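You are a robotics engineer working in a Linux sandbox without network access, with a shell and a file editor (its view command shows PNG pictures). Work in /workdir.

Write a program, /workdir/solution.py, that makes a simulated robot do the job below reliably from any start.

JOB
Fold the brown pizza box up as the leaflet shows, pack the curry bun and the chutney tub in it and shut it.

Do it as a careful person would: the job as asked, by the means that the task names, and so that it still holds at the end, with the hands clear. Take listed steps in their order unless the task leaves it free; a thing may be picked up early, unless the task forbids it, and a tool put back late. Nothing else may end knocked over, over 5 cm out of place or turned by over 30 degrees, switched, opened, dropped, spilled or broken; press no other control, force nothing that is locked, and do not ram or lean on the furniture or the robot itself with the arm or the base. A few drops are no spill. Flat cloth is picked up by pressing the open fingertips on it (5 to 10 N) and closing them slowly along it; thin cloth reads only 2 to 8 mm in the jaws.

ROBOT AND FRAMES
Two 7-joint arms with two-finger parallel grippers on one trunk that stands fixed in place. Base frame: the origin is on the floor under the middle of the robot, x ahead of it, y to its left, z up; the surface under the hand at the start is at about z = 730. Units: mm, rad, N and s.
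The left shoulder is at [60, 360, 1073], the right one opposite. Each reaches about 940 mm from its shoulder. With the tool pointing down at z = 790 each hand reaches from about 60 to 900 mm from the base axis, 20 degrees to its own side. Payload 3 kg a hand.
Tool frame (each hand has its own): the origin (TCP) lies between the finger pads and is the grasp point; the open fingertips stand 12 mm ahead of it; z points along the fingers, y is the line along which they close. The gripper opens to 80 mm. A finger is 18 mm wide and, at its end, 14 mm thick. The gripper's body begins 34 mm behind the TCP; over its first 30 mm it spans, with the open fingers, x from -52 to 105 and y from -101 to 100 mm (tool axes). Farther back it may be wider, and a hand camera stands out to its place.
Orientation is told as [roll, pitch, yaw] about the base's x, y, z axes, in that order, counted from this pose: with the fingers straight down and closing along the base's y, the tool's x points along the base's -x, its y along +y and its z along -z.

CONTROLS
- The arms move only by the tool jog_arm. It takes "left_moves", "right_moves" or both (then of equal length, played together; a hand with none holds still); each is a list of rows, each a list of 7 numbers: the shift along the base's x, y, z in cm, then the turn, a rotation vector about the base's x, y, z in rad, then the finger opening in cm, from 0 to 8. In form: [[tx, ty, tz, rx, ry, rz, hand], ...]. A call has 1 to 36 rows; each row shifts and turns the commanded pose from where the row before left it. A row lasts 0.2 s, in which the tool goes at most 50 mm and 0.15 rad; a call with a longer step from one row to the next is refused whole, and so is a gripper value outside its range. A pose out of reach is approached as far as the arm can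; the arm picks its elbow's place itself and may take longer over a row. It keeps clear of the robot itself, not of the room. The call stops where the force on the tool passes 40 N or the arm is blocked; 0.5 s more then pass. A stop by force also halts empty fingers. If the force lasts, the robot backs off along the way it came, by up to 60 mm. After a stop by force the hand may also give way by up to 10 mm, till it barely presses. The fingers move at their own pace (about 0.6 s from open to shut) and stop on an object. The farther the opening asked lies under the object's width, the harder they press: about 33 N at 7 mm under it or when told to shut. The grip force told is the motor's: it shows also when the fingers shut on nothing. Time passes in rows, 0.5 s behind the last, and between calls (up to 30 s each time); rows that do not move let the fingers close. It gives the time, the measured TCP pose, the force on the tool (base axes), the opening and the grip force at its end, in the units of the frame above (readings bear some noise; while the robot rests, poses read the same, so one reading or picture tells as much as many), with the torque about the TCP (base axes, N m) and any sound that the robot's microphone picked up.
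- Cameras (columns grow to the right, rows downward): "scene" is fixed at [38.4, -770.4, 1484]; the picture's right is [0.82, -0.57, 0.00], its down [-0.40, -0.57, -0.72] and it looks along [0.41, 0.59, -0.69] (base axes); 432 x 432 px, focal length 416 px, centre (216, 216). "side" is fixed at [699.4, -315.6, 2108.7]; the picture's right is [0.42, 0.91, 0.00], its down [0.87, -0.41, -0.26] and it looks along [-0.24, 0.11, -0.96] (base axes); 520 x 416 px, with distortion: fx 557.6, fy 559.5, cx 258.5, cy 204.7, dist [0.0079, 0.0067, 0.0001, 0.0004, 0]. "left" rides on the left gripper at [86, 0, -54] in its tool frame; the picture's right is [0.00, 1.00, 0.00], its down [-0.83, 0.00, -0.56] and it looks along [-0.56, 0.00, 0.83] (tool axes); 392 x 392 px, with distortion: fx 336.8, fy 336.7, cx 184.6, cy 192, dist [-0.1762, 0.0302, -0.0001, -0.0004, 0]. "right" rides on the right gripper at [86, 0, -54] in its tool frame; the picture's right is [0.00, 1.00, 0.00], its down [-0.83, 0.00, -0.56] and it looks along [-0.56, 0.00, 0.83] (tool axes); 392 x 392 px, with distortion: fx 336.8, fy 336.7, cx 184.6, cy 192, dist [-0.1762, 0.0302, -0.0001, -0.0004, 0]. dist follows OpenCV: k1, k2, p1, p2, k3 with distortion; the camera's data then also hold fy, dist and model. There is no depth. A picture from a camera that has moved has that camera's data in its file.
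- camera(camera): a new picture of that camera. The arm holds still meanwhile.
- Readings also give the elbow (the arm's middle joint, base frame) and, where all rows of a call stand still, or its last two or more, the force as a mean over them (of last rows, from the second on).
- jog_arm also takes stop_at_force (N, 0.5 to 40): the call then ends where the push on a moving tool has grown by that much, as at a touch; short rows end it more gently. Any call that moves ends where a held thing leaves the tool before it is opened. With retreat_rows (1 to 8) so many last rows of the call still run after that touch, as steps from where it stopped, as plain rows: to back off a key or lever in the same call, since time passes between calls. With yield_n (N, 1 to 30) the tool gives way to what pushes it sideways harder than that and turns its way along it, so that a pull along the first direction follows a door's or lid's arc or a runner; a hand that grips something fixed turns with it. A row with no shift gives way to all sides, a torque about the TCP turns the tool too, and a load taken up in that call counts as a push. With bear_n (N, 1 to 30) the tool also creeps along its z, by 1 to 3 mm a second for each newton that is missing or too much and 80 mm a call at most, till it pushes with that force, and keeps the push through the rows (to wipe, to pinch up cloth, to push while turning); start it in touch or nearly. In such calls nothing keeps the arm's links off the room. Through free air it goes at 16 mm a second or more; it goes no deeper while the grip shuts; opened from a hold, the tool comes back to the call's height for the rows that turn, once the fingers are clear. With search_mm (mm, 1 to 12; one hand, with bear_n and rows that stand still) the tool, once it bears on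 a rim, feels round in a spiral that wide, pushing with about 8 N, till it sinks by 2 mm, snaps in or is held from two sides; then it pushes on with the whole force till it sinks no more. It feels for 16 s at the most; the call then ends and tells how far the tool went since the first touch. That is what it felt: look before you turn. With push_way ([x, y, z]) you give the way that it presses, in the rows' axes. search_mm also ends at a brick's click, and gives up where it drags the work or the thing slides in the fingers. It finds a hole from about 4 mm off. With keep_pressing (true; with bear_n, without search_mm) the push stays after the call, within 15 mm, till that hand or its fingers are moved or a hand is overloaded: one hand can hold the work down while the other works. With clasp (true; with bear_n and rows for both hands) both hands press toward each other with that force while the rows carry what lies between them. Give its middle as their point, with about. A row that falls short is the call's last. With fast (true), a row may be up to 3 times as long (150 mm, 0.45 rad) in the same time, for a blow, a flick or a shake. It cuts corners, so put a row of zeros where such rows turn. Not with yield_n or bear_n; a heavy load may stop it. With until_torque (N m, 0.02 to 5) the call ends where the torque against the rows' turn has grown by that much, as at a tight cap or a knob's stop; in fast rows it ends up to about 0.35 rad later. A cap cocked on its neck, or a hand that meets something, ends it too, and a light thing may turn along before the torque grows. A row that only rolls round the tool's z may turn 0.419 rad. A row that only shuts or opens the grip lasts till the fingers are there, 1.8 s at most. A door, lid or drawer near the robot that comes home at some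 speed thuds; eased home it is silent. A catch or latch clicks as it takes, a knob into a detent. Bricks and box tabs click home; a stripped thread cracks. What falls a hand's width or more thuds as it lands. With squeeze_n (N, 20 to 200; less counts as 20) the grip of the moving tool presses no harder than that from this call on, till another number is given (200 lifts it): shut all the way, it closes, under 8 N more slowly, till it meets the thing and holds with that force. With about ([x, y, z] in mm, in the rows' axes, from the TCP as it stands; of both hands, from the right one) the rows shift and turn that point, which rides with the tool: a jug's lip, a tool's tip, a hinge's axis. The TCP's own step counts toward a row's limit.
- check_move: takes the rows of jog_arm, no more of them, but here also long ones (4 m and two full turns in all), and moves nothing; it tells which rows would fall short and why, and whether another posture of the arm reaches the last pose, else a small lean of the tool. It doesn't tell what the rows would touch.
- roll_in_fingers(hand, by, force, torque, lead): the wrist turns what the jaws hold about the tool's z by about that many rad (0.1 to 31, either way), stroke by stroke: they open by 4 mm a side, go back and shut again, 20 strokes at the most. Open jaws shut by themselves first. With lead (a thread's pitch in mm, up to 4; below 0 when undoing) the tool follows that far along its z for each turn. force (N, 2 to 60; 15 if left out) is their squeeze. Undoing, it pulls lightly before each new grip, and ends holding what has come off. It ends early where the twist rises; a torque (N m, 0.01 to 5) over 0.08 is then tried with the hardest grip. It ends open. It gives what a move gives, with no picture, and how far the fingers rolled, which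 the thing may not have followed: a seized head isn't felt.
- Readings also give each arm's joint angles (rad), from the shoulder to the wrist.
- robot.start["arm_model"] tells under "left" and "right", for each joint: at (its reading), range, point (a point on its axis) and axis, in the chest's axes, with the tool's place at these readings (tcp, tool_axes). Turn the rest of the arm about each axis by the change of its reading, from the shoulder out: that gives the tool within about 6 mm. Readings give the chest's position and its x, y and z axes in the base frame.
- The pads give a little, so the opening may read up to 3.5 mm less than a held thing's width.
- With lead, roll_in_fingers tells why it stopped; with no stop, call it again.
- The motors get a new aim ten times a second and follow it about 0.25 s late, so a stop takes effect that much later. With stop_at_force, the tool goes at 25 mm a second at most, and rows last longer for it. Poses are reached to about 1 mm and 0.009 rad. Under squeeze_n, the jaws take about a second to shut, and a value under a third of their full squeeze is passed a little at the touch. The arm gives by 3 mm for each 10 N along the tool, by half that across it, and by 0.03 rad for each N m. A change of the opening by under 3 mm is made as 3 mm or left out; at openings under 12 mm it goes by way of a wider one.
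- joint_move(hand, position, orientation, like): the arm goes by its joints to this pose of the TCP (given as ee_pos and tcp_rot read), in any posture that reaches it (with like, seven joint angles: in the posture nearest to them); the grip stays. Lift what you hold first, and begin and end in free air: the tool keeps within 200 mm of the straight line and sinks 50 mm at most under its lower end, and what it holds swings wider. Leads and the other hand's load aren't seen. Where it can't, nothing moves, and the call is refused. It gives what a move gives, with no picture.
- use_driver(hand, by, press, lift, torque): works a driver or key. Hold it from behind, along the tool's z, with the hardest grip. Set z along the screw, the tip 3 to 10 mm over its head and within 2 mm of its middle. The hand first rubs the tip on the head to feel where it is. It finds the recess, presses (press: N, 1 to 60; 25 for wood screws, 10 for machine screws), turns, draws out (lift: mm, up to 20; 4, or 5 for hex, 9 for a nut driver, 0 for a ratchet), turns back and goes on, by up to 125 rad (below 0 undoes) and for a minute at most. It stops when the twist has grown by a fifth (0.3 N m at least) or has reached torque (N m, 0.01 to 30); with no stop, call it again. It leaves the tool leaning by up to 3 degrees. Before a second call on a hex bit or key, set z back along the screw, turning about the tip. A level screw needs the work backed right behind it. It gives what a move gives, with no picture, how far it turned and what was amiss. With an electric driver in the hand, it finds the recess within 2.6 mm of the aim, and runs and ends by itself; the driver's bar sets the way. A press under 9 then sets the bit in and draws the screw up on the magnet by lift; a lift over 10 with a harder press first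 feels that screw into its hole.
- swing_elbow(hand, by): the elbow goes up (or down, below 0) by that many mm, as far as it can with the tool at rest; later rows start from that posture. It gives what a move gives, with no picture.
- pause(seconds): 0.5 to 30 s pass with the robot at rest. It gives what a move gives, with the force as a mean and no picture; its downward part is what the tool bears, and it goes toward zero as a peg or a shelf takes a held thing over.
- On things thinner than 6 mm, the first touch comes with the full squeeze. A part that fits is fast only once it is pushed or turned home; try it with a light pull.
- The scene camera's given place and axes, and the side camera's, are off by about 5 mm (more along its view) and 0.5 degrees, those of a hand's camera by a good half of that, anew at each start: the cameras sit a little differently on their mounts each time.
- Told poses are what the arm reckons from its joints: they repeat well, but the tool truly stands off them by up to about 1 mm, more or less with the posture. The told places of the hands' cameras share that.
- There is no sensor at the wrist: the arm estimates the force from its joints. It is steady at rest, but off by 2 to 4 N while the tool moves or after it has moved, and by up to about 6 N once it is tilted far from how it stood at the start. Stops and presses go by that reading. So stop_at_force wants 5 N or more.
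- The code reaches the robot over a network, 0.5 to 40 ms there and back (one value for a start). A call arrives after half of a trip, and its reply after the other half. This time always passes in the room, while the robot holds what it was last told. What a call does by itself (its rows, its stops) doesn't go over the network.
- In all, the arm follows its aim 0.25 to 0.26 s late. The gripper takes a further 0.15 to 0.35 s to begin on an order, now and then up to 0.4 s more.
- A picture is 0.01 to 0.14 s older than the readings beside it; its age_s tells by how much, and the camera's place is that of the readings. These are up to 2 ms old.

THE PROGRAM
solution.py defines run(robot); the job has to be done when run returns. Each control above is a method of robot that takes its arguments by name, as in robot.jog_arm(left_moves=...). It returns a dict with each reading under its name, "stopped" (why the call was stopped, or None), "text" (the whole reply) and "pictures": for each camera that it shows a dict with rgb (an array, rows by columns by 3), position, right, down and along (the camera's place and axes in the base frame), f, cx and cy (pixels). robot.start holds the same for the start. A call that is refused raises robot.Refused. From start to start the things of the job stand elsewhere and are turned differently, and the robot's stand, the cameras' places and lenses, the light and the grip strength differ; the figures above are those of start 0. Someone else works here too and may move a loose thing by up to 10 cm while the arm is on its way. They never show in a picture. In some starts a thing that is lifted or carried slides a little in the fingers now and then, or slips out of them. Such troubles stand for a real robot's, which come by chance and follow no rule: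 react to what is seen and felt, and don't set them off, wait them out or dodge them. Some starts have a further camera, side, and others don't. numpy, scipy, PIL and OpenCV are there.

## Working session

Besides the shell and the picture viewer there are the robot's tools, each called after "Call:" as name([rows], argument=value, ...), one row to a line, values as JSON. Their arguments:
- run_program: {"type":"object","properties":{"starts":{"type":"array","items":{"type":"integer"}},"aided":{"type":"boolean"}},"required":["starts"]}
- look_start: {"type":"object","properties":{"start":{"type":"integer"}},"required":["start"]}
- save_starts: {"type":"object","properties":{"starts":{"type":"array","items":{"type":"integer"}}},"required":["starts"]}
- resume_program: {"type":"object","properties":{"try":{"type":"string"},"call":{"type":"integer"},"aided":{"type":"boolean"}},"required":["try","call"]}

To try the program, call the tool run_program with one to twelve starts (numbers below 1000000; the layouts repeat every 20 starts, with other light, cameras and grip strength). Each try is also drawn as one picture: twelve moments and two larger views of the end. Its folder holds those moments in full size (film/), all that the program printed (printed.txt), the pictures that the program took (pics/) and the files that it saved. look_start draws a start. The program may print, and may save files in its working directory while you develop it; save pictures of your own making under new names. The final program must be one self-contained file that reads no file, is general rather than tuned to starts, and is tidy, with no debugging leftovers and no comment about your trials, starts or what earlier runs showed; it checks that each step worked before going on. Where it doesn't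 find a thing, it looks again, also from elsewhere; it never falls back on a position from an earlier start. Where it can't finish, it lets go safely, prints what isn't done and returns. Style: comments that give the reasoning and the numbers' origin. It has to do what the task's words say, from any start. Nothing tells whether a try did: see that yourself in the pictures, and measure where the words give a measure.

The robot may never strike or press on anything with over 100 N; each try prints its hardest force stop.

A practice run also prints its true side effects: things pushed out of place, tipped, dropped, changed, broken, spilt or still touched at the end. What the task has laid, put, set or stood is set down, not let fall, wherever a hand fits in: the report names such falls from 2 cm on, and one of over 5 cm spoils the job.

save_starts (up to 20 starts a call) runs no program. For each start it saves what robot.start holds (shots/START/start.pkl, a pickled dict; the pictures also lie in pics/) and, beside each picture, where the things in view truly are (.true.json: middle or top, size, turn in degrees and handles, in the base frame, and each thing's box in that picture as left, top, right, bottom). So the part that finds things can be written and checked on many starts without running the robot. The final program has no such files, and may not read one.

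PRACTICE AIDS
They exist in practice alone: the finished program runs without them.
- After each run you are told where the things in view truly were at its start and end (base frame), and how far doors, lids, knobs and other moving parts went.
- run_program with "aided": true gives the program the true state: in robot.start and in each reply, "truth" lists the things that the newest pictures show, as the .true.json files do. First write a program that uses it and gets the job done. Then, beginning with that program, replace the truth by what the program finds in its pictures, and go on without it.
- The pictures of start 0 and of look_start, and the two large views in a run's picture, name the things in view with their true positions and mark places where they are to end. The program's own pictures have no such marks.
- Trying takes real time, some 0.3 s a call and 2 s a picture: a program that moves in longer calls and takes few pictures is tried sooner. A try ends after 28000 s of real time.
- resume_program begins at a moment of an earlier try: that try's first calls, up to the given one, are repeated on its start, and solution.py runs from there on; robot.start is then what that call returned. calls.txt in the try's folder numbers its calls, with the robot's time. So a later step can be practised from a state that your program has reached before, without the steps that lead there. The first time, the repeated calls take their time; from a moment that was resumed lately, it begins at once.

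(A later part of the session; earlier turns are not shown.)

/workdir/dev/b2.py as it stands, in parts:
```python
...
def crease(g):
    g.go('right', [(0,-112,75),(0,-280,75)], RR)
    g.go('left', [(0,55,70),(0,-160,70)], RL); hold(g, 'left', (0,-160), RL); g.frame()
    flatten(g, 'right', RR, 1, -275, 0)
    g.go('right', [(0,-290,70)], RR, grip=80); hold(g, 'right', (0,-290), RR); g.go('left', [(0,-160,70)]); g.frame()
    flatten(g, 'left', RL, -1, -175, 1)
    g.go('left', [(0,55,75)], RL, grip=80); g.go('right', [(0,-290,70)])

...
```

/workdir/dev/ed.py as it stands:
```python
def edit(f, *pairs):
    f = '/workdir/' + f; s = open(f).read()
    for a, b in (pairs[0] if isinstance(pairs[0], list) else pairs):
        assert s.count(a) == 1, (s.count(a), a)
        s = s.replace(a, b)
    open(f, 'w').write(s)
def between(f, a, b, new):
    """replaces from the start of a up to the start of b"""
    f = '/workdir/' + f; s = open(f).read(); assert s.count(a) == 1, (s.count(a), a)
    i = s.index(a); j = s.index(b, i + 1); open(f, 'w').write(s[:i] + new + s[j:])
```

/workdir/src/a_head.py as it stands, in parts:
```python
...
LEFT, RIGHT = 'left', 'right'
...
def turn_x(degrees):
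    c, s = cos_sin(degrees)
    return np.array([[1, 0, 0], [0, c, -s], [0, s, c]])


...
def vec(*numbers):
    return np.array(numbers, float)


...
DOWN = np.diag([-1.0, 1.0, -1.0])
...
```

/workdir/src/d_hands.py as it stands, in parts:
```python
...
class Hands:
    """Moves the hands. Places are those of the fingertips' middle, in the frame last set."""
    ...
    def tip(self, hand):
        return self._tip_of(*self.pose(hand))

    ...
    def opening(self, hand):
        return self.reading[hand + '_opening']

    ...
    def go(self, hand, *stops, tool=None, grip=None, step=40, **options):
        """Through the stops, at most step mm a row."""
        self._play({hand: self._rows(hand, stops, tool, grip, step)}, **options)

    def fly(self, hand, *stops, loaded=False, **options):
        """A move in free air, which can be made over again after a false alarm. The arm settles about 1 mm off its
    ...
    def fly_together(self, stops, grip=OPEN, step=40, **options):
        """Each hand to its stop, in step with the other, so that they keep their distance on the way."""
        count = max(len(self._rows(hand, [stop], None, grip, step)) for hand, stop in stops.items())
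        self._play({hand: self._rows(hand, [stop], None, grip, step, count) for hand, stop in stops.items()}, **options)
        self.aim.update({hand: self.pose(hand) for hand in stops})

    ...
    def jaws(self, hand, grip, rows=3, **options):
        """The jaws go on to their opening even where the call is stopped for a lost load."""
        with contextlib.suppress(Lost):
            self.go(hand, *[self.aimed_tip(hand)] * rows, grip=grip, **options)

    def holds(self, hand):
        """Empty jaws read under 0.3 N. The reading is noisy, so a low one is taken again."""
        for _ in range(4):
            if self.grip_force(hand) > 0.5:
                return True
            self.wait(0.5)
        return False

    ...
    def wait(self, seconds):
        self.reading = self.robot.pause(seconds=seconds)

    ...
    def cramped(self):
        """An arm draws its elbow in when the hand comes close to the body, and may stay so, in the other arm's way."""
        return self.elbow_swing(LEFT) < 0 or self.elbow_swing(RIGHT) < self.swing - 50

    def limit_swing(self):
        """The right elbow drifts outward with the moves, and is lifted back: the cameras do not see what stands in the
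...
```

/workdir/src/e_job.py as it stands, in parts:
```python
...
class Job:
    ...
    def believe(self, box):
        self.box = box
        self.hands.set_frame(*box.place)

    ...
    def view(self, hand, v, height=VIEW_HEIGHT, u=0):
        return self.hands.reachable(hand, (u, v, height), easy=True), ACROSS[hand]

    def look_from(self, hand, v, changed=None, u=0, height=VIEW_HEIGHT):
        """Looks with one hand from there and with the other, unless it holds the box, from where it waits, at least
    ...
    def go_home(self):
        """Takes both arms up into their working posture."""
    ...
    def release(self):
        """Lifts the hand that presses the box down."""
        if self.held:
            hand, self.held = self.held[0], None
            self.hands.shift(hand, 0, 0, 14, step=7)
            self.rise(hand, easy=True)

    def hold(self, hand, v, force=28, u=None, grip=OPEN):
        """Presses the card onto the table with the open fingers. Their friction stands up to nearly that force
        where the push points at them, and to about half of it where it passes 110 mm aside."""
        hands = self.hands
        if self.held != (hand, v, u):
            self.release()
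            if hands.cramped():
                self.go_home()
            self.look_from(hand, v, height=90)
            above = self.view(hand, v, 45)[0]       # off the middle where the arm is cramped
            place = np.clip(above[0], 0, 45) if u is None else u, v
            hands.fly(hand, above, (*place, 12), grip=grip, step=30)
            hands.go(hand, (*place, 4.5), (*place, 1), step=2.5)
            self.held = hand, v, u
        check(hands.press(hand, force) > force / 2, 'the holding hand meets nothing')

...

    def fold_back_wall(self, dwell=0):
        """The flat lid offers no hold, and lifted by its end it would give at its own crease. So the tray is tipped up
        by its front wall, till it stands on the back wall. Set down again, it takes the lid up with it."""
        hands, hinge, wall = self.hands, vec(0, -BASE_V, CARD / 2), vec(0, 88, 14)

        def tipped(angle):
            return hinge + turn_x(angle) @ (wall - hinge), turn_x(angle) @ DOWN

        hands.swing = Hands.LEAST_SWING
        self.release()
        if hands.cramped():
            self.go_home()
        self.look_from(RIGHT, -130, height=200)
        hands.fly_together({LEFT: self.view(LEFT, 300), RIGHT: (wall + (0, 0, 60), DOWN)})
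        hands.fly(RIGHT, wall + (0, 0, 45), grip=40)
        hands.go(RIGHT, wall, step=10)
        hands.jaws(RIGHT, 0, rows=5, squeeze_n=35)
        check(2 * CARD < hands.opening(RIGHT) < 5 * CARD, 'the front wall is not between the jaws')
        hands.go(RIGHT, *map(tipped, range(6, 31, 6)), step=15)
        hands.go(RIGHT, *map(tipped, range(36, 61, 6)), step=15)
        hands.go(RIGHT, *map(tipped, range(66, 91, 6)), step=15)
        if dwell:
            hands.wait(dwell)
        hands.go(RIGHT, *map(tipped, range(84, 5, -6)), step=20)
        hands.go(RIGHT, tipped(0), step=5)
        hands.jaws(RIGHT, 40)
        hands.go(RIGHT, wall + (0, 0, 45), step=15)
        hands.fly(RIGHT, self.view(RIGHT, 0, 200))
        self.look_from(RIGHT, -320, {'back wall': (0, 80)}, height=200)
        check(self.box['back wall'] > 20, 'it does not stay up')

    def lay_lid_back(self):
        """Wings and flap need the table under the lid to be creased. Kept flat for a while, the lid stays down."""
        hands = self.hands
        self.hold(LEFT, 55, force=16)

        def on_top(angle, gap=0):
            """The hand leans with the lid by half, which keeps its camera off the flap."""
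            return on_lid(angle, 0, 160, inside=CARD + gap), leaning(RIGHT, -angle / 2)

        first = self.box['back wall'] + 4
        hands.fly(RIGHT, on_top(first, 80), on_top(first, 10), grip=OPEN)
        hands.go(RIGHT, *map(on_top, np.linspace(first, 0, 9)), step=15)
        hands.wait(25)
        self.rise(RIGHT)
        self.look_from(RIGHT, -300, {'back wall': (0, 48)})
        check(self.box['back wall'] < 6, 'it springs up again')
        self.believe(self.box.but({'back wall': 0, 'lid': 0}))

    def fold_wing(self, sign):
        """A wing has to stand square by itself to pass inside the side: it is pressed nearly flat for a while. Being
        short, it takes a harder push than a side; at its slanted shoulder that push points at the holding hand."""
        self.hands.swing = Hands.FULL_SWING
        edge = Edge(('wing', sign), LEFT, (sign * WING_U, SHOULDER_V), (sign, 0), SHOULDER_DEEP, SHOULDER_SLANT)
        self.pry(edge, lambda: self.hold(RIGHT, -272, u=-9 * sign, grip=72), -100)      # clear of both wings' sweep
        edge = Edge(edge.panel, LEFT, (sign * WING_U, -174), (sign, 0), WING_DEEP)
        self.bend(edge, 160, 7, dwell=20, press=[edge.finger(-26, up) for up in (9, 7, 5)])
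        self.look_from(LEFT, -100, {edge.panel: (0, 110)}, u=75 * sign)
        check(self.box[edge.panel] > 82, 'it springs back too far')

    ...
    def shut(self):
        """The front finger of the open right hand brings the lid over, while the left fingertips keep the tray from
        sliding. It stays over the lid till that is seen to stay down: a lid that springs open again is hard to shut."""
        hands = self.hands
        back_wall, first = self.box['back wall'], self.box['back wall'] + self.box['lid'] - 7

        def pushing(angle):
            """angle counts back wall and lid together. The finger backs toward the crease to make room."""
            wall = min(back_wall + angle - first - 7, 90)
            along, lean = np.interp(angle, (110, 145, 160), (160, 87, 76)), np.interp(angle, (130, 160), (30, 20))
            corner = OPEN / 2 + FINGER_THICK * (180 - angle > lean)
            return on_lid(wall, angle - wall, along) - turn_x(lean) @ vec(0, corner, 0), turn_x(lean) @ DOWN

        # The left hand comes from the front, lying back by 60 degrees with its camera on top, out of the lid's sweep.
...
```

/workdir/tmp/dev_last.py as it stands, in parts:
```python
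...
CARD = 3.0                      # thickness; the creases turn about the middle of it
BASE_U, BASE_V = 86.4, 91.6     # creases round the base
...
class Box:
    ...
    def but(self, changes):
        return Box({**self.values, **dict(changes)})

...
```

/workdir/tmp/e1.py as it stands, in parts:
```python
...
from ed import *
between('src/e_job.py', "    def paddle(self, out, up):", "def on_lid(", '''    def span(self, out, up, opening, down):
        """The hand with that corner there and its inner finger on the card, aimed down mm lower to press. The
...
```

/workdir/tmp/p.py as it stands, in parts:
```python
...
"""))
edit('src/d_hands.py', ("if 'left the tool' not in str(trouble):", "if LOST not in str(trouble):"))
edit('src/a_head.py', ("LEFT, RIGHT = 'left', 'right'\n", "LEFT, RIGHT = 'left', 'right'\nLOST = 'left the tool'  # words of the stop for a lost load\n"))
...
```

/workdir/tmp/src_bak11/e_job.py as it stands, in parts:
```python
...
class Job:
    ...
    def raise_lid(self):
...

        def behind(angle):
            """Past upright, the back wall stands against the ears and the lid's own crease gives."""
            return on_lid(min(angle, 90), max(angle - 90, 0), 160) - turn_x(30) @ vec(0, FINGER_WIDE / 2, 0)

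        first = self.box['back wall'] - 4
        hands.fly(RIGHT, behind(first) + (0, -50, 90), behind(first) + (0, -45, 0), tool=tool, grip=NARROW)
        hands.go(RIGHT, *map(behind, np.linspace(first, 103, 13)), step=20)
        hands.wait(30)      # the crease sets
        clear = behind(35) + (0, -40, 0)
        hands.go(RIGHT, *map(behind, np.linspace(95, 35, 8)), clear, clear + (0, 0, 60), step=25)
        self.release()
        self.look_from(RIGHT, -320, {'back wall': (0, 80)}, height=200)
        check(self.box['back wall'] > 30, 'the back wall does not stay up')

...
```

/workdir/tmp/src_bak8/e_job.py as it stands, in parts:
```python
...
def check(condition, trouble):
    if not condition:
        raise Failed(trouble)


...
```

Call:
resume_program(try="096_start61", call=217, aided=true)

```text
start 61: the program ran to its end; ended at 749 s after 183 calls; force stops 0; side effects: none; picture: runs/113_start61/film.png
truly, at the start (base frame, mm): brown pizza box middle [466.0, -11.0, 731.0], turned 147.0 degrees; curry bun middle [594.0, 299.0, 757.0], turned -68.0 degrees; brown pizza box inside top [465.0, -12.0, 733.0], turned 147.0 degrees; chutney tub middle [492.0, 258.0, 756.0], turned -68.0 degrees; brown pizza box left side middle [557.0, -70.0, 731.0], turned to 0.0 degrees (shut 90.0, open 0.0); brown pizza box left back ear middle [496.0, -164.0, 731.0], turned to 0.0 degrees (shut 90.0, open 0.0); pizza box leaflet middle [742.0, -170.0, 863.0], turned -90.0 degrees; brown pizza box left front ear middle [619.0, 27.0, 731.0], turned to -0.0 degrees (shut 90.0, open 0.0); brown pizza box back wall middle [405.0, -106.0, 731.0], turned to -0.0 degrees (shut 90.0, open 0.0); brown pizza box front wall middle [528.0, 84.0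, 731.0], turned to -0.0 degrees (shut 90.0, open 0.0); brown pizza box wall top middle [541.0, 105.0, 731.0], turned to -0.0 degrees (shut 90.0, open 0.0); brown pizza box inner wall middle [554.0, 126.0, 731.0], turned to 0.0 degrees (shut 90.0, open 0.0); brown pizza box left lid wing middle [427.0, -253.0, 731.0], turned to 0.0 degrees (shut 90.0, open 0.0); brown pizza box right side middle [375.0, 48.0, 731.0], turned to 0.0 degrees (shut 90.0, open 0.0); brown pizza box lid middle [346.0, -197.0, 731.0], turned to -0.0 degrees (shut 90.0, open 0.0); brown pizza box right back ear middle [314.0, -47.0, 731.0], turned to 0.0 degrees (shut 90.0, open 0.0)
truly, at the end (base frame, mm): brown pizza box middle [446.0, -37.0, 731.0], turned -178.0 degrees; curry bun middle [594.0, 299.0, 757.0], turned -68.0 degrees; brown pizza box inside top [446.0, -39.0, 733.0], turned -178.0 degrees; chutney tub middle [492.0, 258.0, 756.0], turned -68.0 degrees; brown pizza box lid flap middle [456.0, -298.0, 875.0], turned to 71.2 degrees (shut 90.0, open 0.0); serving board middle [557.0, 284.0, 736.0], turned -68.0 degrees; brown pizza box lid middle [453.0, -233.0, 808.0], turned to -1.0 degrees (shut 90.0, open 0.0); brown pizza box right lid wing middle [373.0, -229.0, 823.0], turned to 97.3 degrees (shut 90.0, open 0.0); brown pizza box left lid wing middle [535.0, -223.0, 823.0], turned to 88.7 degrees (shut 90.0, open 0.0); teal t-shirt middle [522.0, 640.0, 752.0], its own corners (two of the hem, then the upper outer ends) [[471.0, 617.0, 733.0], [526.0, 646.0, 732.0], [554.0, 578.0, 731.0], [478.0, 755.0, 731.0]], the middle of its top edge [567.0, 675.0, 732.0], 22% lying open; brown pizza box back wall middle [450.0, -146.0, 744.0], turned to 36.8 degrees (shut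 90.0, open 0.0); brown pizza box left back ear middle [512.0, -121.0, 753.0], turned to 95.4 degrees (shut 90.0, open 0.0); brown pizza box right back ear middle [386.0, -124.0, 753.0], turned to 97.3 degrees (shut 90.0, open 0.0); pizza box leaflet middle [745.0, -171.0, 863.0], turned -91.0 degrees; brown pizza box left front ear middle [502.0, 54.0, 754.0], turned to 89.5 degrees (shut 90.0, open 0.0); brown pizza box wall top middle [442.0, 51.0, 775.0], turned to 80.4 degrees (shut 90.0, open 0.0)
truly, parts that move: brown pizza box left side turns from 90 (shut) to 0 (open) degrees: 0 at the start, 0 to 88.8 on the way, 88.7 at the end; brown pizza box left back ear turns from 90 (shut) to 0 (open) degrees: 0 at the start, 0 to 96.6 on the way, 95.4 at the end; brown pizza box left front ear turns from 90 (shut) to 0 (open) degrees: -0 at the start, -0 to 90 on the way, 89.5 at the end; brown pizza box back wall turns from 90 (shut) to 0 (open) degrees: -0 at the start, -0 to 89 on the way, 36.8 at the end; brown pizza box front wall turns from 90 (shut) to 0 (open) degrees: -0 at the start, -0 to 90.6 on the way, 89.4 at the end; brown pizza box wall top turns from 90 (shut) to 0 (open) degrees: -0 at the start, -0 to 82.3 on the way, 80.4 at the end; brown pizza box inner wall turns from 90 (shut) to 0 (open) degrees: 0 at the start, 0 to 99.8 on the way, 98.5 at the end; brown pizza box left lid wing turns from 90 (shut) to 0 (open) degrees: 0 at the start, 0 to 148.5 on the way, 88.7 at the end
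Could not pack the curry bun: it has slipped out of the jaws
Not done: pack the curry bun; pack the chutney tub; shut the box
```

```bash
cd /workdir && cp tmp/final_v2.py solution.py; awk '/== fold the near wing|== pack/{f=1} /== raise the/{f=0} !f&&!/go_home|limit_sw|take_post|picture/{print} f&&/^==|!!|fit|STOP|bw=|lid=|ELBOW/{print}' runs/113_start61/log.txt | cut -c1-220
```

```text
== fold the back wall up t=392 elbows [array([ 143.,  114., 1271.]), array([ 210., -520., 1315.])]
[218] release L(-1.3 66.6 10.4) F(1 0 0)
[219] rise L(-1.5 67.1 74.1) F(1 -1 0)
[229] look_from L(0.0 169.3 170.3) F(1 1 1) R(0.1 -130.2 199.5) F(1 -0 -0)
    fit 0.97 0.4s err(0.9 1.1 0.2) Lbe 105/97 Rbe 118/99
[232] fold_back_wall L(0.2 300.3 170.0) F(1 1 0) R(0.4 88.7 73.2) F(-0 1 -0) ELB(161 -159 1310) q[1.2, 0.5, -0.4, 2.1, 0.4, 0.5, 0.5]
[233] fold_back_wall R(0.4 87.2 59.1) F(-1 1 -0) ELB(166 -153 1303) q[1.2, 0.5, -0.4, 2.1, 0.4, 0.5, 0.5]
[234] fold_back_wall R(0.3 88.5 14.2) F(-0 1 2) ELB(181 -135 1276) q[1.2, 0.7, -0.3, 2.1, 0.4, 0.4, 0.5]
[235] fold_back_wall R(0.1 88.5 14.0) F(-0 1 2) g9.4/30.1N ELB(180 -135 1276) q[1.2, 0.7, -0.3, 2.1, 0.4, 0.4, 0.5]
[236] fold_back_wall R(0.3 58.4 102.0) F(-2 2 1) g9.4/30.2N ELB(202 -243 1343) q[0.6, 0.3, 0.2, 2.3, 1.2, 0.3, -0.4] bw=18 lid=9 box<446 -51 780 1/27>
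[237] fold_back_wall R(0.6 -12.8 163.2) F(-3 0 2) g9.4/30.1N ELB(182 -310 1372) q[0.3, 0.2, 0.1, 2.5, 1.7, 0.9, -1.0] bw=53 lid=4 box<447 -86 811 2/57>
[238] fold_back_wall R(0.3 -104.7 182.7) F(-4 -2 3) g9.4/29.6N ELB(243 -357 1344) q[0.0, 0.3, -0.0, 2.5, 1.6, 1.6, -1.3] bw=88 lid=0 box<447 -131 823 2/88>
[239] fold_back_wall R(-0.0 86.4 33.0) F(-0 1 -0) g9.4/29.9N ELB(192 -160 1295) q[1.1, 0.6, -0.2, 2.2, 0.5, 0.4, 0.4] bw=27 box<446 -36 741 2/6>
[240] fold_back_wall R(1.1 88.4 14.6) F(-0 2 2) g9.4/30.1N ELB(185 -138 1278) q[1.2, 0.6, -0.3, 2.1, 0.4, 0.4, 0.5] box<447 -36 732 1/0>
[241] fold_back_wall R(0.5 87.9 14.2) F(1 2 0) ELB(185 -138 1277) q[1.2, 0.6, -0.3, 2.1, 0.4, 0.4, 0.5]
[242] fold_back_wall R(-0.6 88.2 59.0) F(0 1 -0) ELB(171 -158 1304) q[1.2, 0.5, -0.3, 2.1, 0.4, 0.5, 0.6]
[243] fold_back_wall R(-0.7 -0.2 199.7) F(0 2 -0) ELB(135 -291 1383) q[0.9, 0.1, -0.2, 2.4, 0.0, 0.7, -0.9]
[244] look_from L(0.4 169.6 170.2) F(-1 1 1) R(-0.4 -320.1 199.4) F(1 2 1)
    fit 0.85 0.9s err(1.3 -0.0 0.6) Lbe 105/96 Rbe 117/98 bw 26/27
== lay the lid back on the table t=437 elbows [array([ 159.,  384., 1383.]), array([  64., -417., 1395.])]
[247] look_from L(-0.6 55.4 89.4) F(1 1 1) R(-0.2 -300.4 170.5) F(0 1 0)
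    fit 0.78 0.4s err(0.2 0.4 0.5) Lbe 105/96 Rbe 117/98
[250] hold L(0.0 55.1 11.9) F(2 -0 0)
[251] hold L(1.1 54.8 3.0) F(1 2 6)
[252] press L(1.1 54.8 2.9) F(-1 4 14)
[253] press L(1.1 54.8 2.9) F(-1 4 14)
[254] press L(1.2 54.7 2.9) F(-2 5 17)
[255] lay_lid_back L(1.2 54.5 2.9) F(0 3 16) R(0.3 -262.0 111.5) F(2 1 1)
[256] lay_lid_back L(1.3 54.4 2.9) F(0 3 17) R(0.4 -294.1 3.9) F(1 3 4)
[257] wait L(1.0 54.0 2.7) F(1 2 16)
[258] rise L(1.0 54.0 2.7) F(1 2 16) R(-0.4 -294.8 74.7) F(1 1 0)
[259] look_from L(1.0 54.0 2.7) F(1 2 16) R(-0.0 -300.1 170.7) F(-0 1 -1) bw=2
    fit 1.00 0.3s err(0.2 0.4 -0.2) Lbe 106/96 Rbe 117/98 bw 0/2
== fold the near wing t=476 elbows [array([ 321.,  316., 1264.]), array([  91., -358., 1398.])]
    fit 0.98 0.4s err(1.3 0.2 -0.2) Lbe 106/96 Rbe 117/98
    fit 0.78 0.3s err(-0.3 1.5 0.8) Lbe 106/96 Rbe 117/98 Rw 11/9
    fit 0.92 0.5s err(0.7 3.4 0.5) Lbe 106/96 Rbe 117/98 Rw 92/97
== fold the far wing t=540 elbows [array([ 258.,  270., 1317.]), array([ 240., -576., 1239.])]
    fit 0.88 0.4s err(2.2 1.6 0.7) Lbe 106/96 Rbe 115/97 Rw 84/97
    fit 0.67 0.3s err(-0.5 -0.9 0.6) Lbe 106/96 Rbe 115/97 Lw -4/4 Rw 90/97
    fit 0.68 0.3s err(-1.5 3.2 0.6) Lbe 106/96 Rbe 115/97 Lw 12/15
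    fit 0.61 0.5s err(-0.2 -1.3 1.0) Lbe 106/95 Rbe 115/97 Lw 86/89 Rw 90/97
== fold the flap t=612 elbows [array([ 306.,  264., 1265.]), array([ 235., -574., 1247.])]
    fit 0.69 0.5s err(-0.3 4.1 0.5) Lbe 105/95 Rbe 115/97 Rw 88/97
    fit 0.98 0.3s err(1.7 -1.3 0.2) Lbe 105/95 Rbe 115/97 fl 14/15
[351] bend L(0.6 -180.7 2.4) F(-1 9 26) R(0.1 -295.1 15.8) F(-1 0 5) ELBOW -613 fl=142
[354] rise L(0.5 -179.7 74.7) F(2 0 0) bw=4 box<445 -36 731 2/0>
    fit 0.69 1.0s err(1.3 10.4 0.1) Lbe 106/95 Rbe 115/97 fl 76/71
== raise the lid again t=653 elbows [array([ 149.,  366., 1387.]), array([ 145., -507., 1352.])]
[358] look_from L(0.4 170.0 169.9) F(1 -1 2) R(0.1 -129.8 200.9) F(1 -0 -0)
    fit 0.93 0.5s err(1.3 0.9 0.2) Lbe 106/95 Rbe 115/97 Lw 80/89 Rw 89/97
[362] fold_back_wall L(-0.2 301.1 170.4) F(2 -1 0) R(0.4 87.5 73.0) F(1 1 0) ELB(88 -104 1274) q[1.7, 0.7, -0.9, 2.1, 0.9, 0.7, 0.2]
[363] fold_back_wall R(0.0 88.3 59.0) F(1 2 2) ELB(92 -99 1266) q[1.7, 0.8, -0.8, 2.1, 0.9, 0.7, 0.2]
[364] fold_back_wall R(-0.6 87.8 14.4) F(0 1 1) ELB(103 -82 1239) q[1.6, 0.8, -0.8, 2.1, 1.0, 0.7, 0.2]
[365] fold_back_wall R(-0.6 87.8 14.3) F(0 1 1) g9.4/30.0N ELB(103 -82 1239) q[1.6, 0.8, -0.8, 2.1, 1.0, 0.7, 0.2]
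[366] fold_back_wall R(-0.3 57.5 102.9) F(-1 1 -1) g9.4/30.4N ELB(140 -182 1335) q[1.4, 0.4, -0.7, 2.3, 1.5, 0.6, -0.5] bw=29 box<446 -49 777 2/30>
[367] fold_back_wall R(-0.4 -12.6 163.7) F(-1 -0 0) g9.4/30.4N ELB(162 -267 1369) q[1.1, 0.2, -0.7, 2.5, 1.7, 1.1, -1.0] bw=57 box<446 -84 811 2/59>
[368] fold_back_wall R(-0.3 -105.1 182.4) F(-4 -2 4) g9.4/30.4N ELB(243 -263 1325) q[0.8, 0.5, -0.8, 2.5, 1.7, 1.9, -1.3] bw=89 box<448 -130 823 2/89>
[369] wait
[370] fold_back_wall R(0.6 85.2 32.3) F(-0 1 0) g9.4/30.3N ELB(111 -99 1262) q[1.6, 0.7, -0.7, 2.1, 1.1, 0.6, 0.0] bw=36 box<446 -38 741 2/6>
[371] fold_back_wall R(0.3 87.5 14.6) F(0 1 2) g9.4/29.9N ELB(105 -83 1241) q[1.6, 0.8, -0.7, 2.1, 1.0, 0.6, 0.2] box<446 -37 732 2/0>
[372] fold_back_wall R(0.0 87.7 13.6) F(0 1 1) ELB(105 -83 1240) q[1.6, 0.8, -0.7, 2.1, 1.0, 0.6, 0.2]
[373] fold_back_wall R(0.0 87.5 58.7) F(1 1 0) ELB(92 -99 1267) q[1.7, 0.7, -0.8, 2.1, 0.9, 0.7, 0.2]
[374] fold_back_wall R(0.4 -0.3 199.6) F(0 1 0) ELB(117 -270 1382) q[1.7, 0.1, -1.0, 2.4, 0.2, 0.7, -1.0]
[375] look_from L(1.0 170.0 170.7) F(0 -0 -1) R(1.5 -318.6 199.4) F(0 2 1)
    fit 0.92 0.9s err(1.2 0.5 0.2) Lbe 106/95 Rbe 115/97 bw 36/37 Lw 79/89 Rw 89/97 fl 79/71
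== pack the curry bun t=718 elbows [array([ 150.,  373., 1387.]), array([  71., -430., 1392.])]
[384] touch_down L(-0.4 -1.0 11.9) F(2 -1 2) STOP stopped in row 19 (left hand): the force on the tool changed by as much as was asked; the commanded pose now l
[387] take L(-0.1 0.6 15.8) F(2 -1 -1) g41.0/8.8N STOP stopped in row 2 (left hand): the held thing left the tool; the commanded pose is now the measured one
!! pack the curry bun Failed('it has slipped out of the jaws')
```

```bash
cd /workdir && awk '/== pack/{f=1} f{print}' runs/113_start61/log.txt | cut -c1-200; awk '/== pack the curry/{f=1} /== pack the chut/{f=0} f{print}' runs/096_start61/log.txt | cut -c1-170 | head -40; grep -n "BUN =\|TUB =" -A2 src/c_things.py
```

```text
== pack the curry bun t=718 elbows [array([ 150.,  373., 1387.]), array([  71., -430., 1392.])]
[379] search L(588.7 316.7 149.5) F(1 -0 1)
[380] picture cam left
[381] hover L(20.4 0.2 84.4) F(-0 -1 -0)
[382] picture cam left
[383] take L(0.1 -0.8 49.7) F(2 -1 2)
[384] touch_down L(-0.4 -1.0 11.9) F(2 -1 2) STOP stopped in row 19 (left hand): the force on the tool changed by as much as was asked; the commanded pose now l
[385] take L(0.1 0.4 15.6) F(1 -1 -1)
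[386] take L(0.1 0.5 15.6) F(1 -1 -1)
[387] take L(-0.1 0.6 15.8) F(2 -1 -1) g41.0/8.8N STOP stopped in row 2 (left hand): the held thing left the tool; the commanded pose is now the measured one
[388] wait
[389] bring L(-0.4 0.6 70.2) F(2 -0 -2) bun<594 299 811 -68/0>
[390] wait
[391] wait
[392] wait
[393] wait
[394] bring L(-0.4 0.4 70.2) F(2 -0 -2) g47.9/1.1N
[395] bring L(0.4 0.0 71.1) F(-1 -0 -2) g47.9/1.0N
[396] bring L(-0.2 0.2 20.8) F(-1 -1 -0) g47.9/1.2N bun<594 299 762 -68/0>
[397] bring L(0.2 0.4 16.1) F(1 -1 0) g47.9/1.6N bun<594 299 757 -68/0>
!! pack the curry bun Failed('it has slipped out of the jaws')
[398] open_up L(0.1 0.5 16.1) F(1 -1 1)
[399] lift L(0.1 0.2 59.9) F(1 -2 -0) R(-375.1 -554.0 200.0) F(0 2 1)
[400] lift L(0.0 99.8 119.6) F(2 -1 -1) R(-374.9 -554.0 200.0) F(0 2 0)
real time 603 s
== pack the curry bun t=663 elbows [array([ 151.,  373., 1386.]), array([  66., -424., 1393.])]
[348] search L(589.3 315.9 149.6) F(-1 0 0)
[349] picture cam left
[350] hover L(19.9 -0.3 86.4) F(2 -1 1)
[351] picture cam left
[352] take L(-0.2 -0.4 49.4) F(2 1 1)
[353] touch_down L(0.2 0.7 12.0) F(0 -1 2) STOP stopped in row 18 (left hand): the force on the tool changed by as much as was asked; the commanded pose now l
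[354] take L(-0.5 -0.4 16.2) F(2 -1 -1)
[355] take L(-0.5 -0.4 16.1) F(2 -1 -2)
[356] take L(-0.6 -0.2 16.0) F(2 -0 -1) g40.7/9.6N STOP stopped in row 2 (left hand): the held thing left the tool; the commanded pose is now the measured one
[357] wait
[358] wait
[359] wait
[360] wait
[361] take L(-0.6 -0.2 16.0) F(2 -1 -1) g38.2/11.3N STOP stopped in row 3 (left hand): the held thing left the tool; the commanded pose is now the measured one
[362] wait
[363] carry L(-0.6 0.0 70.6) F(1 -1 -2) g44.3/1.5N bun<594 299 812 -68/0>
[364] carry L(-23.4 -5.1 70.9) F(2 0 -1) g44.3/1.3N bun<426 -43 812 -178/0>
[365] carry L(-24.4 -5.6 11.2) F(0 1 0) bun<425 -43 752 -178/0>
[366] carry L(-24.1 -5.3 8.1) F(1 -2 1) g44.3/1.1N bun<425 -43 749 -178/0>
[367] pack L(-24.1 -5.2 8.1) F(1 -1 1)
[368] pack L(-23.9 -3.9 89.3) F(1 1 -0)
[369] pack L(0.7 31.0 149.3) F(0 -1 -2)
[370] picture cam left
[371] picture cam right
    fit 0.71 0.7s err(-0.1 2.3 0.7) Rbe 110/98 fl 60/71
60:BUN = Thing('curry bun', bun_coloured, (50.5, 26, 15), 15, grip=47.7)
61:TUB = Thing('chutney tub', lid_coloured, (23.5, 23.5, 4), 27, grip=41)
```

View /workdir/runs/113_start61/film.png

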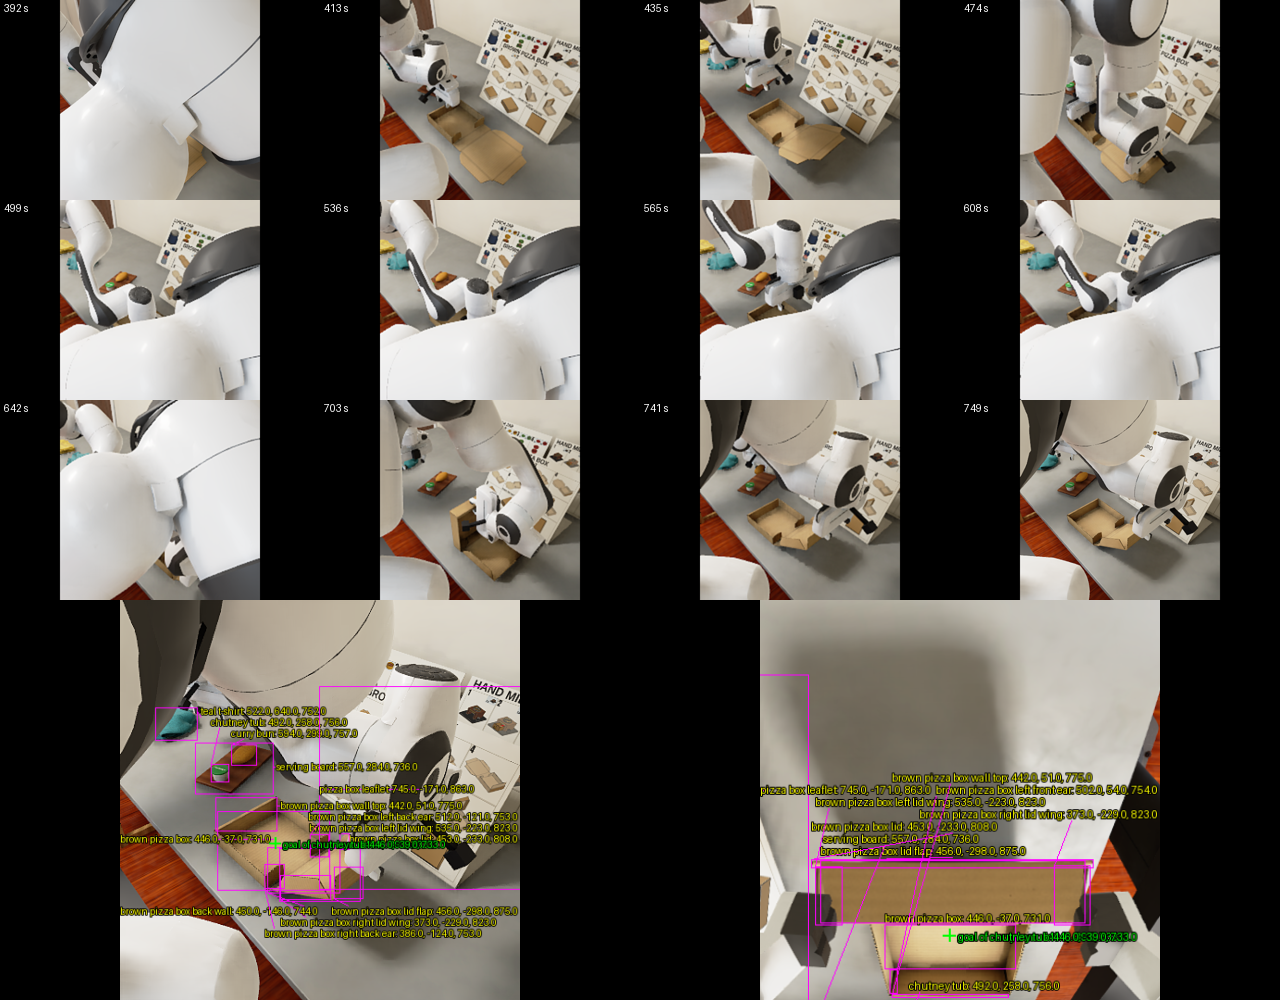

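```bash
cd /workdir && cat > tmp/e2.py <<'E'
import sys; sys.path.insert(0, 'dev')
from ed import *
s = open('src/e_job.py').read()
a = s.index("    def fold_back_wall(self"); b = s.index("    def lay_lid_back")
s = s[:a] + '''    def fold_back_wall(self, dwell=0):
        """The flat lid offers no hold, and lifted by its end it would give at its own crease. So the tray is tipped up
        by its front wall, till it stands on the back wall. Set down again, it takes the lid up with it."""
        hands, hinge, wall = self.hands, vec(0, -BASE_V, CARD / 2), vec(0, 88, 14)

        def tipped(angle, lead=0):
            return hinge + turn_x(angle) @ (wall - hinge), turn_x(angle + lead) @ DOWN

        self.make_ready()
        self.look_from(RIGHT, -130, height=200)
        hands.fly_together({LEFT: self.view(LEFT, 300), RIGHT: (wall + (0, 0, 60), DOWN)})
        hands.fly(RIGHT, wall + (0, 0, 45), grip=40)
        hands.go(RIGHT, wall, step=10)
        hands.jaws(RIGHT, 0, rows=5, squeeze_n=35)
        check(2 * CARD < hands.opening(RIGHT) < 5 * CARD, 'the front wall is not between the jaws')
        try:    # the grip gives by 2 degrees, which would lift the back crease off the table
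            hands.go(RIGHT, *[tipped(angle, lead=min(angle / 6, 2)) for angle in range(6, 91, 6)], step=20)
            if dwell:
                hands.wait(dwell)
        finally:
            if hands.opening(RIGHT) > 2 * CARD:     # also after a mishap, it is set down before the jaws open
                _, v, w = hands.tip(RIGHT) - hinge
                reached = math.degrees(math.atan2(w, v) - math.atan2(*(wall - hinge)[:0:-1]))
                hands.go(RIGHT, *map(tipped, reached * np.linspace(1, 0, 22)[1:] ** 1.5), step=25)
        hands.jaws(RIGHT, 40)
        hands.go(RIGHT, wall + (0, 0, 45), step=15)
        hands.fly(RIGHT, self.view(RIGHT, 0, 200))
        self.look_from(RIGHT, -300, {'back wall': (0, 80)}, height=200)
        check(self.box['back wall'] > 18 + dwell / 3, 'it does not stay up')

''' + s[b:]
open('src/e_job.py', 'w').write(s)
edit('src/e_job.py', [
("""        self.believe(self.box.but({'back wall': 0, 'lid': 0}))
""", ""),
("        hands.wait(25)\n", "        hands.wait(30)\n"),
("        self.hands.swing = Hands.FULL_SWING\n", ""),
('''    def hold(self, hand, v, force=28''', '''    def make_ready(self):
        """Frees both hands, and gives cramped arms their working posture back."""
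        self.release()
        if self.hands.cramped():
            self.go_home()

    def hold(self, hand, v, force=28'''),
("""            self.release()
            if hands.cramped():
                self.go_home()
            self.look_from(hand, v, height=90)""", """            self.make_ready()
            self.look_from(hand, v, height=90)"""),
("""        back_wall, first = self.box['back wall'], self.box['back wall'] + self.box['lid'] - 7
""", """        hands.swing = Hands.LEAST_SWING
        hands.limit_swing()
        back_wall, first = self.box['back wall'], self.box['back wall'] + self.box['lid'] - 7
"""),
])
edit('src/d_hands.py', [('''The reading is noisy, so a low one is taken again."""
        for _ in range(4):''', '''The reading is noisy and a bun swells back slowly, so a low one is taken again."""
        for _ in range(10):''')])
E
python3 tmp/e2.py && ./mk run=096_start61 after=bring tries=3; awk 'length>120' src/*.py; grep -h -A1 "== fold the near wing" runs/09[4-6]*/log.txt >/dev/null; for d in runs/09[4-6]_*; do awk '/== fold the near wing/{exit} match($0,/box<[^>]*>/){b=substr($0,RSTART,RLENGTH)} END{printf "%s ", b}' $d/log.txt; done
```

```text
resume 096_start61 call 217
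        """Empty jaws read under 0.3 N. The reading is noisy and a bun swells back slowly, so a low one is taken again."""
box<443 -78 732 0/0> box<437 -157 731 1/0> box<384 -114 731 1/0> box<435 -94 732 0/0> box<406 -111 732 0/0> box<440 -80 732 2/0> box<380 -132 732 0/0> box<416 -73 732 0/0> box<443 -79 732 1/0> box<415 -72 732 0/0> box<412 -110 732 0/0> box<410 4 732 0/0> box<437 -44 732 0/0> box<443 -71 732 0/0> box<485 -55 732 -1/0> box<421 -103 732 0/0> box<442 -331 732 2/0> box<426 -99 732 0/0> box<392 -121 732 0/0> box<381 -139 731 1/0> box<430 -173 732 0/0> box<438 -80 731 2/0> box<394 -127 732 2/0> box<409 -30 732 0/0> box<439 -78 732 0/0> box<441 -82 732 0/0> box<434 -96 732 0/0> box<446 -37 731 1/0> box<381 -133 732 0/0> box<380 -133 732 0/0> box<409 -76 732 0/0> box<388 -128 732 0/0> box<401 -111 732 0/0> box<400 -75 732 0/0> box<435 -93 732 0/0> box<415 -75 732 0/0> 
```

Call:
resume_program(try="096_start61", call=217, aided=true)

```text
start 61: the program ran to its end; ended at 825 s after 206 calls; force stops 0; side effects: none; picture: runs/114_start61/film.png
truly, at the start (base frame, mm): brown pizza box middle [466.0, -11.0, 731.0], turned 147.0 degrees; curry bun middle [594.0, 299.0, 757.0], turned -68.0 degrees; brown pizza box inside top [465.0, -12.0, 733.0], turned 147.0 degrees; chutney tub middle [492.0, 258.0, 756.0], turned -68.0 degrees; brown pizza box left side middle [557.0, -70.0, 731.0], turned to 0.0 degrees (shut 90.0, open 0.0); brown pizza box left back ear middle [496.0, -164.0, 731.0], turned to 0.0 degrees (shut 90.0, open 0.0); pizza box leaflet middle [742.0, -170.0, 863.0], turned -90.0 degrees; brown pizza box left front ear middle [619.0, 27.0, 731.0], turned to -0.0 degrees (shut 90.0, open 0.0); brown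 pizza box back wall middle [405.0, -106.0, 731.0], turned to -0.0 degrees (shut 90.0, open 0.0); brown pizza box front wall middle [528.0, 84.0, 731.0], turned to -0.0 degrees (shut 90.0, open 0.0); brown pizza box wall top middle [541.0, 105.0, 731.0], turned to -0.0 degrees (shut 90.0, open 0.0); brown pizza box inner wall middle [554.0, 126.0, 731.0], turned to 0.0 degrees (shut 90.0, open 0.0); brown pizza box left lid wing middle [427.0, -253.0, 731.0], turned to 0.0 degrees (shut 90.0, open 0.0); brown pizza box right side middle [375.0, 48.0, 731.0], turned to 0.0 degrees (shut 90.0, open 0.0); brown pizza box lid middle [346.0, -197.0, 731.0], turned to -0.0 degrees (shut 90.0, open 0.0); brown pizza box right back ear middle [314.0, -47.0, 731.0], turned to 0.0 degrees (shut 90.0, open 0.0)
truly, at the end (base frame, mm): brown pizza box middle [443.0, -31.0, 731.0], turned -178.0 degrees; curry bun middle [419.0, -36.0, 748.0], turned -178.0 degrees; brown pizza box inside top [443.0, -33.0, 733.0], turned -178.0 degrees; chutney tub middle [481.0, -33.0, 747.0], turned -66.0 degrees; brown pizza box wall top middle [439.0, 58.0, 775.0], turned to 80.6 degrees (shut 90.0, open 0.0); brown pizza box front wall middle [439.0, 61.0, 753.0], turned to 89.4 degrees (shut 90.0, open 0.0); brown pizza box inner wall middle [440.0, 54.0, 754.0], turned to 98.3 degrees (shut 90.0, open 0.0); brown pizza box lid flap middle [440.0, 50.0, 754.0], turned to 86.6 degrees (shut 90.0, open 0.0); brown pizza box back wall middle [447.0, -123.0, 753.0], turned to 87.8 degrees (shut 90.0, open 0.0); brown pizza box right front ear middle [380.0, 55.0, 753.0], turned to 89.5 degrees (shut 90.0, open 0.0); brown pizza box left back ear middle [509.0, -116.0, 753.0], turned to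 90.6 degrees (shut 90.0, open 0.0); brown pizza box right back ear middle [384.0, -121.0, 753.0], turned to 90.6 degrees (shut 90.0, open 0.0); brown pizza box lid middle [443.0, -37.0, 773.0], turned to 93.1 degrees (shut 90.0, open 0.0); brown pizza box left lid wing middle [524.0, -32.0, 756.0], turned to 93.0 degrees (shut 90.0, open 0.0); brown pizza box right lid wing middle [363.0, -38.0, 757.0], turned to 97.7 degrees (shut 90.0, open 0.0); brown pizza box left side middle [530.0, -27.0, 753.0], turned to 89.2 degrees (shut 90.0, open 0.0)
truly, parts that move: brown pizza box left side turns from 90 (shut) to 0 (open) degrees: 0 at the start, 0 to 89.2 on the way, 89.2 at the end; brown pizza box left back ear turns from 90 (shut) to 0 (open) degrees: 0 at the start, 0 to 96.6 on the way, 90.6 at the end; brown pizza box left front ear turns from 90 (shut) to 0 (open) degrees: -0 at the start, -0 to 90 on the way, 89.5 at the end; brown pizza box back wall turns from 90 (shut) to 0 (open) degrees: -0 at the start, -0 to 90.9 on the way, 87.8 at the end; brown pizza box front wall turns from 90 (shut) to 0 (open) degrees: -0 at the start, -0 to 90.6 on the way, 89.4 at the end; brown pizza box wall top turns from 90 (shut) to 0 (open) degrees: -0 at the start, -0 to 82 on the way, 80.6 at the end; brown pizza box inner wall turns from 90 (shut) to 0 (open) degrees: 0 at the start, 0 to 99.7 on the way, 98.3 at the end; brown pizza box left lid wing turns from 90 (shut) to 0 (open) degrees: 0 at the start, 0 to 155.5 on the way, 93 at the end
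The box is folded, packed and shut.
```

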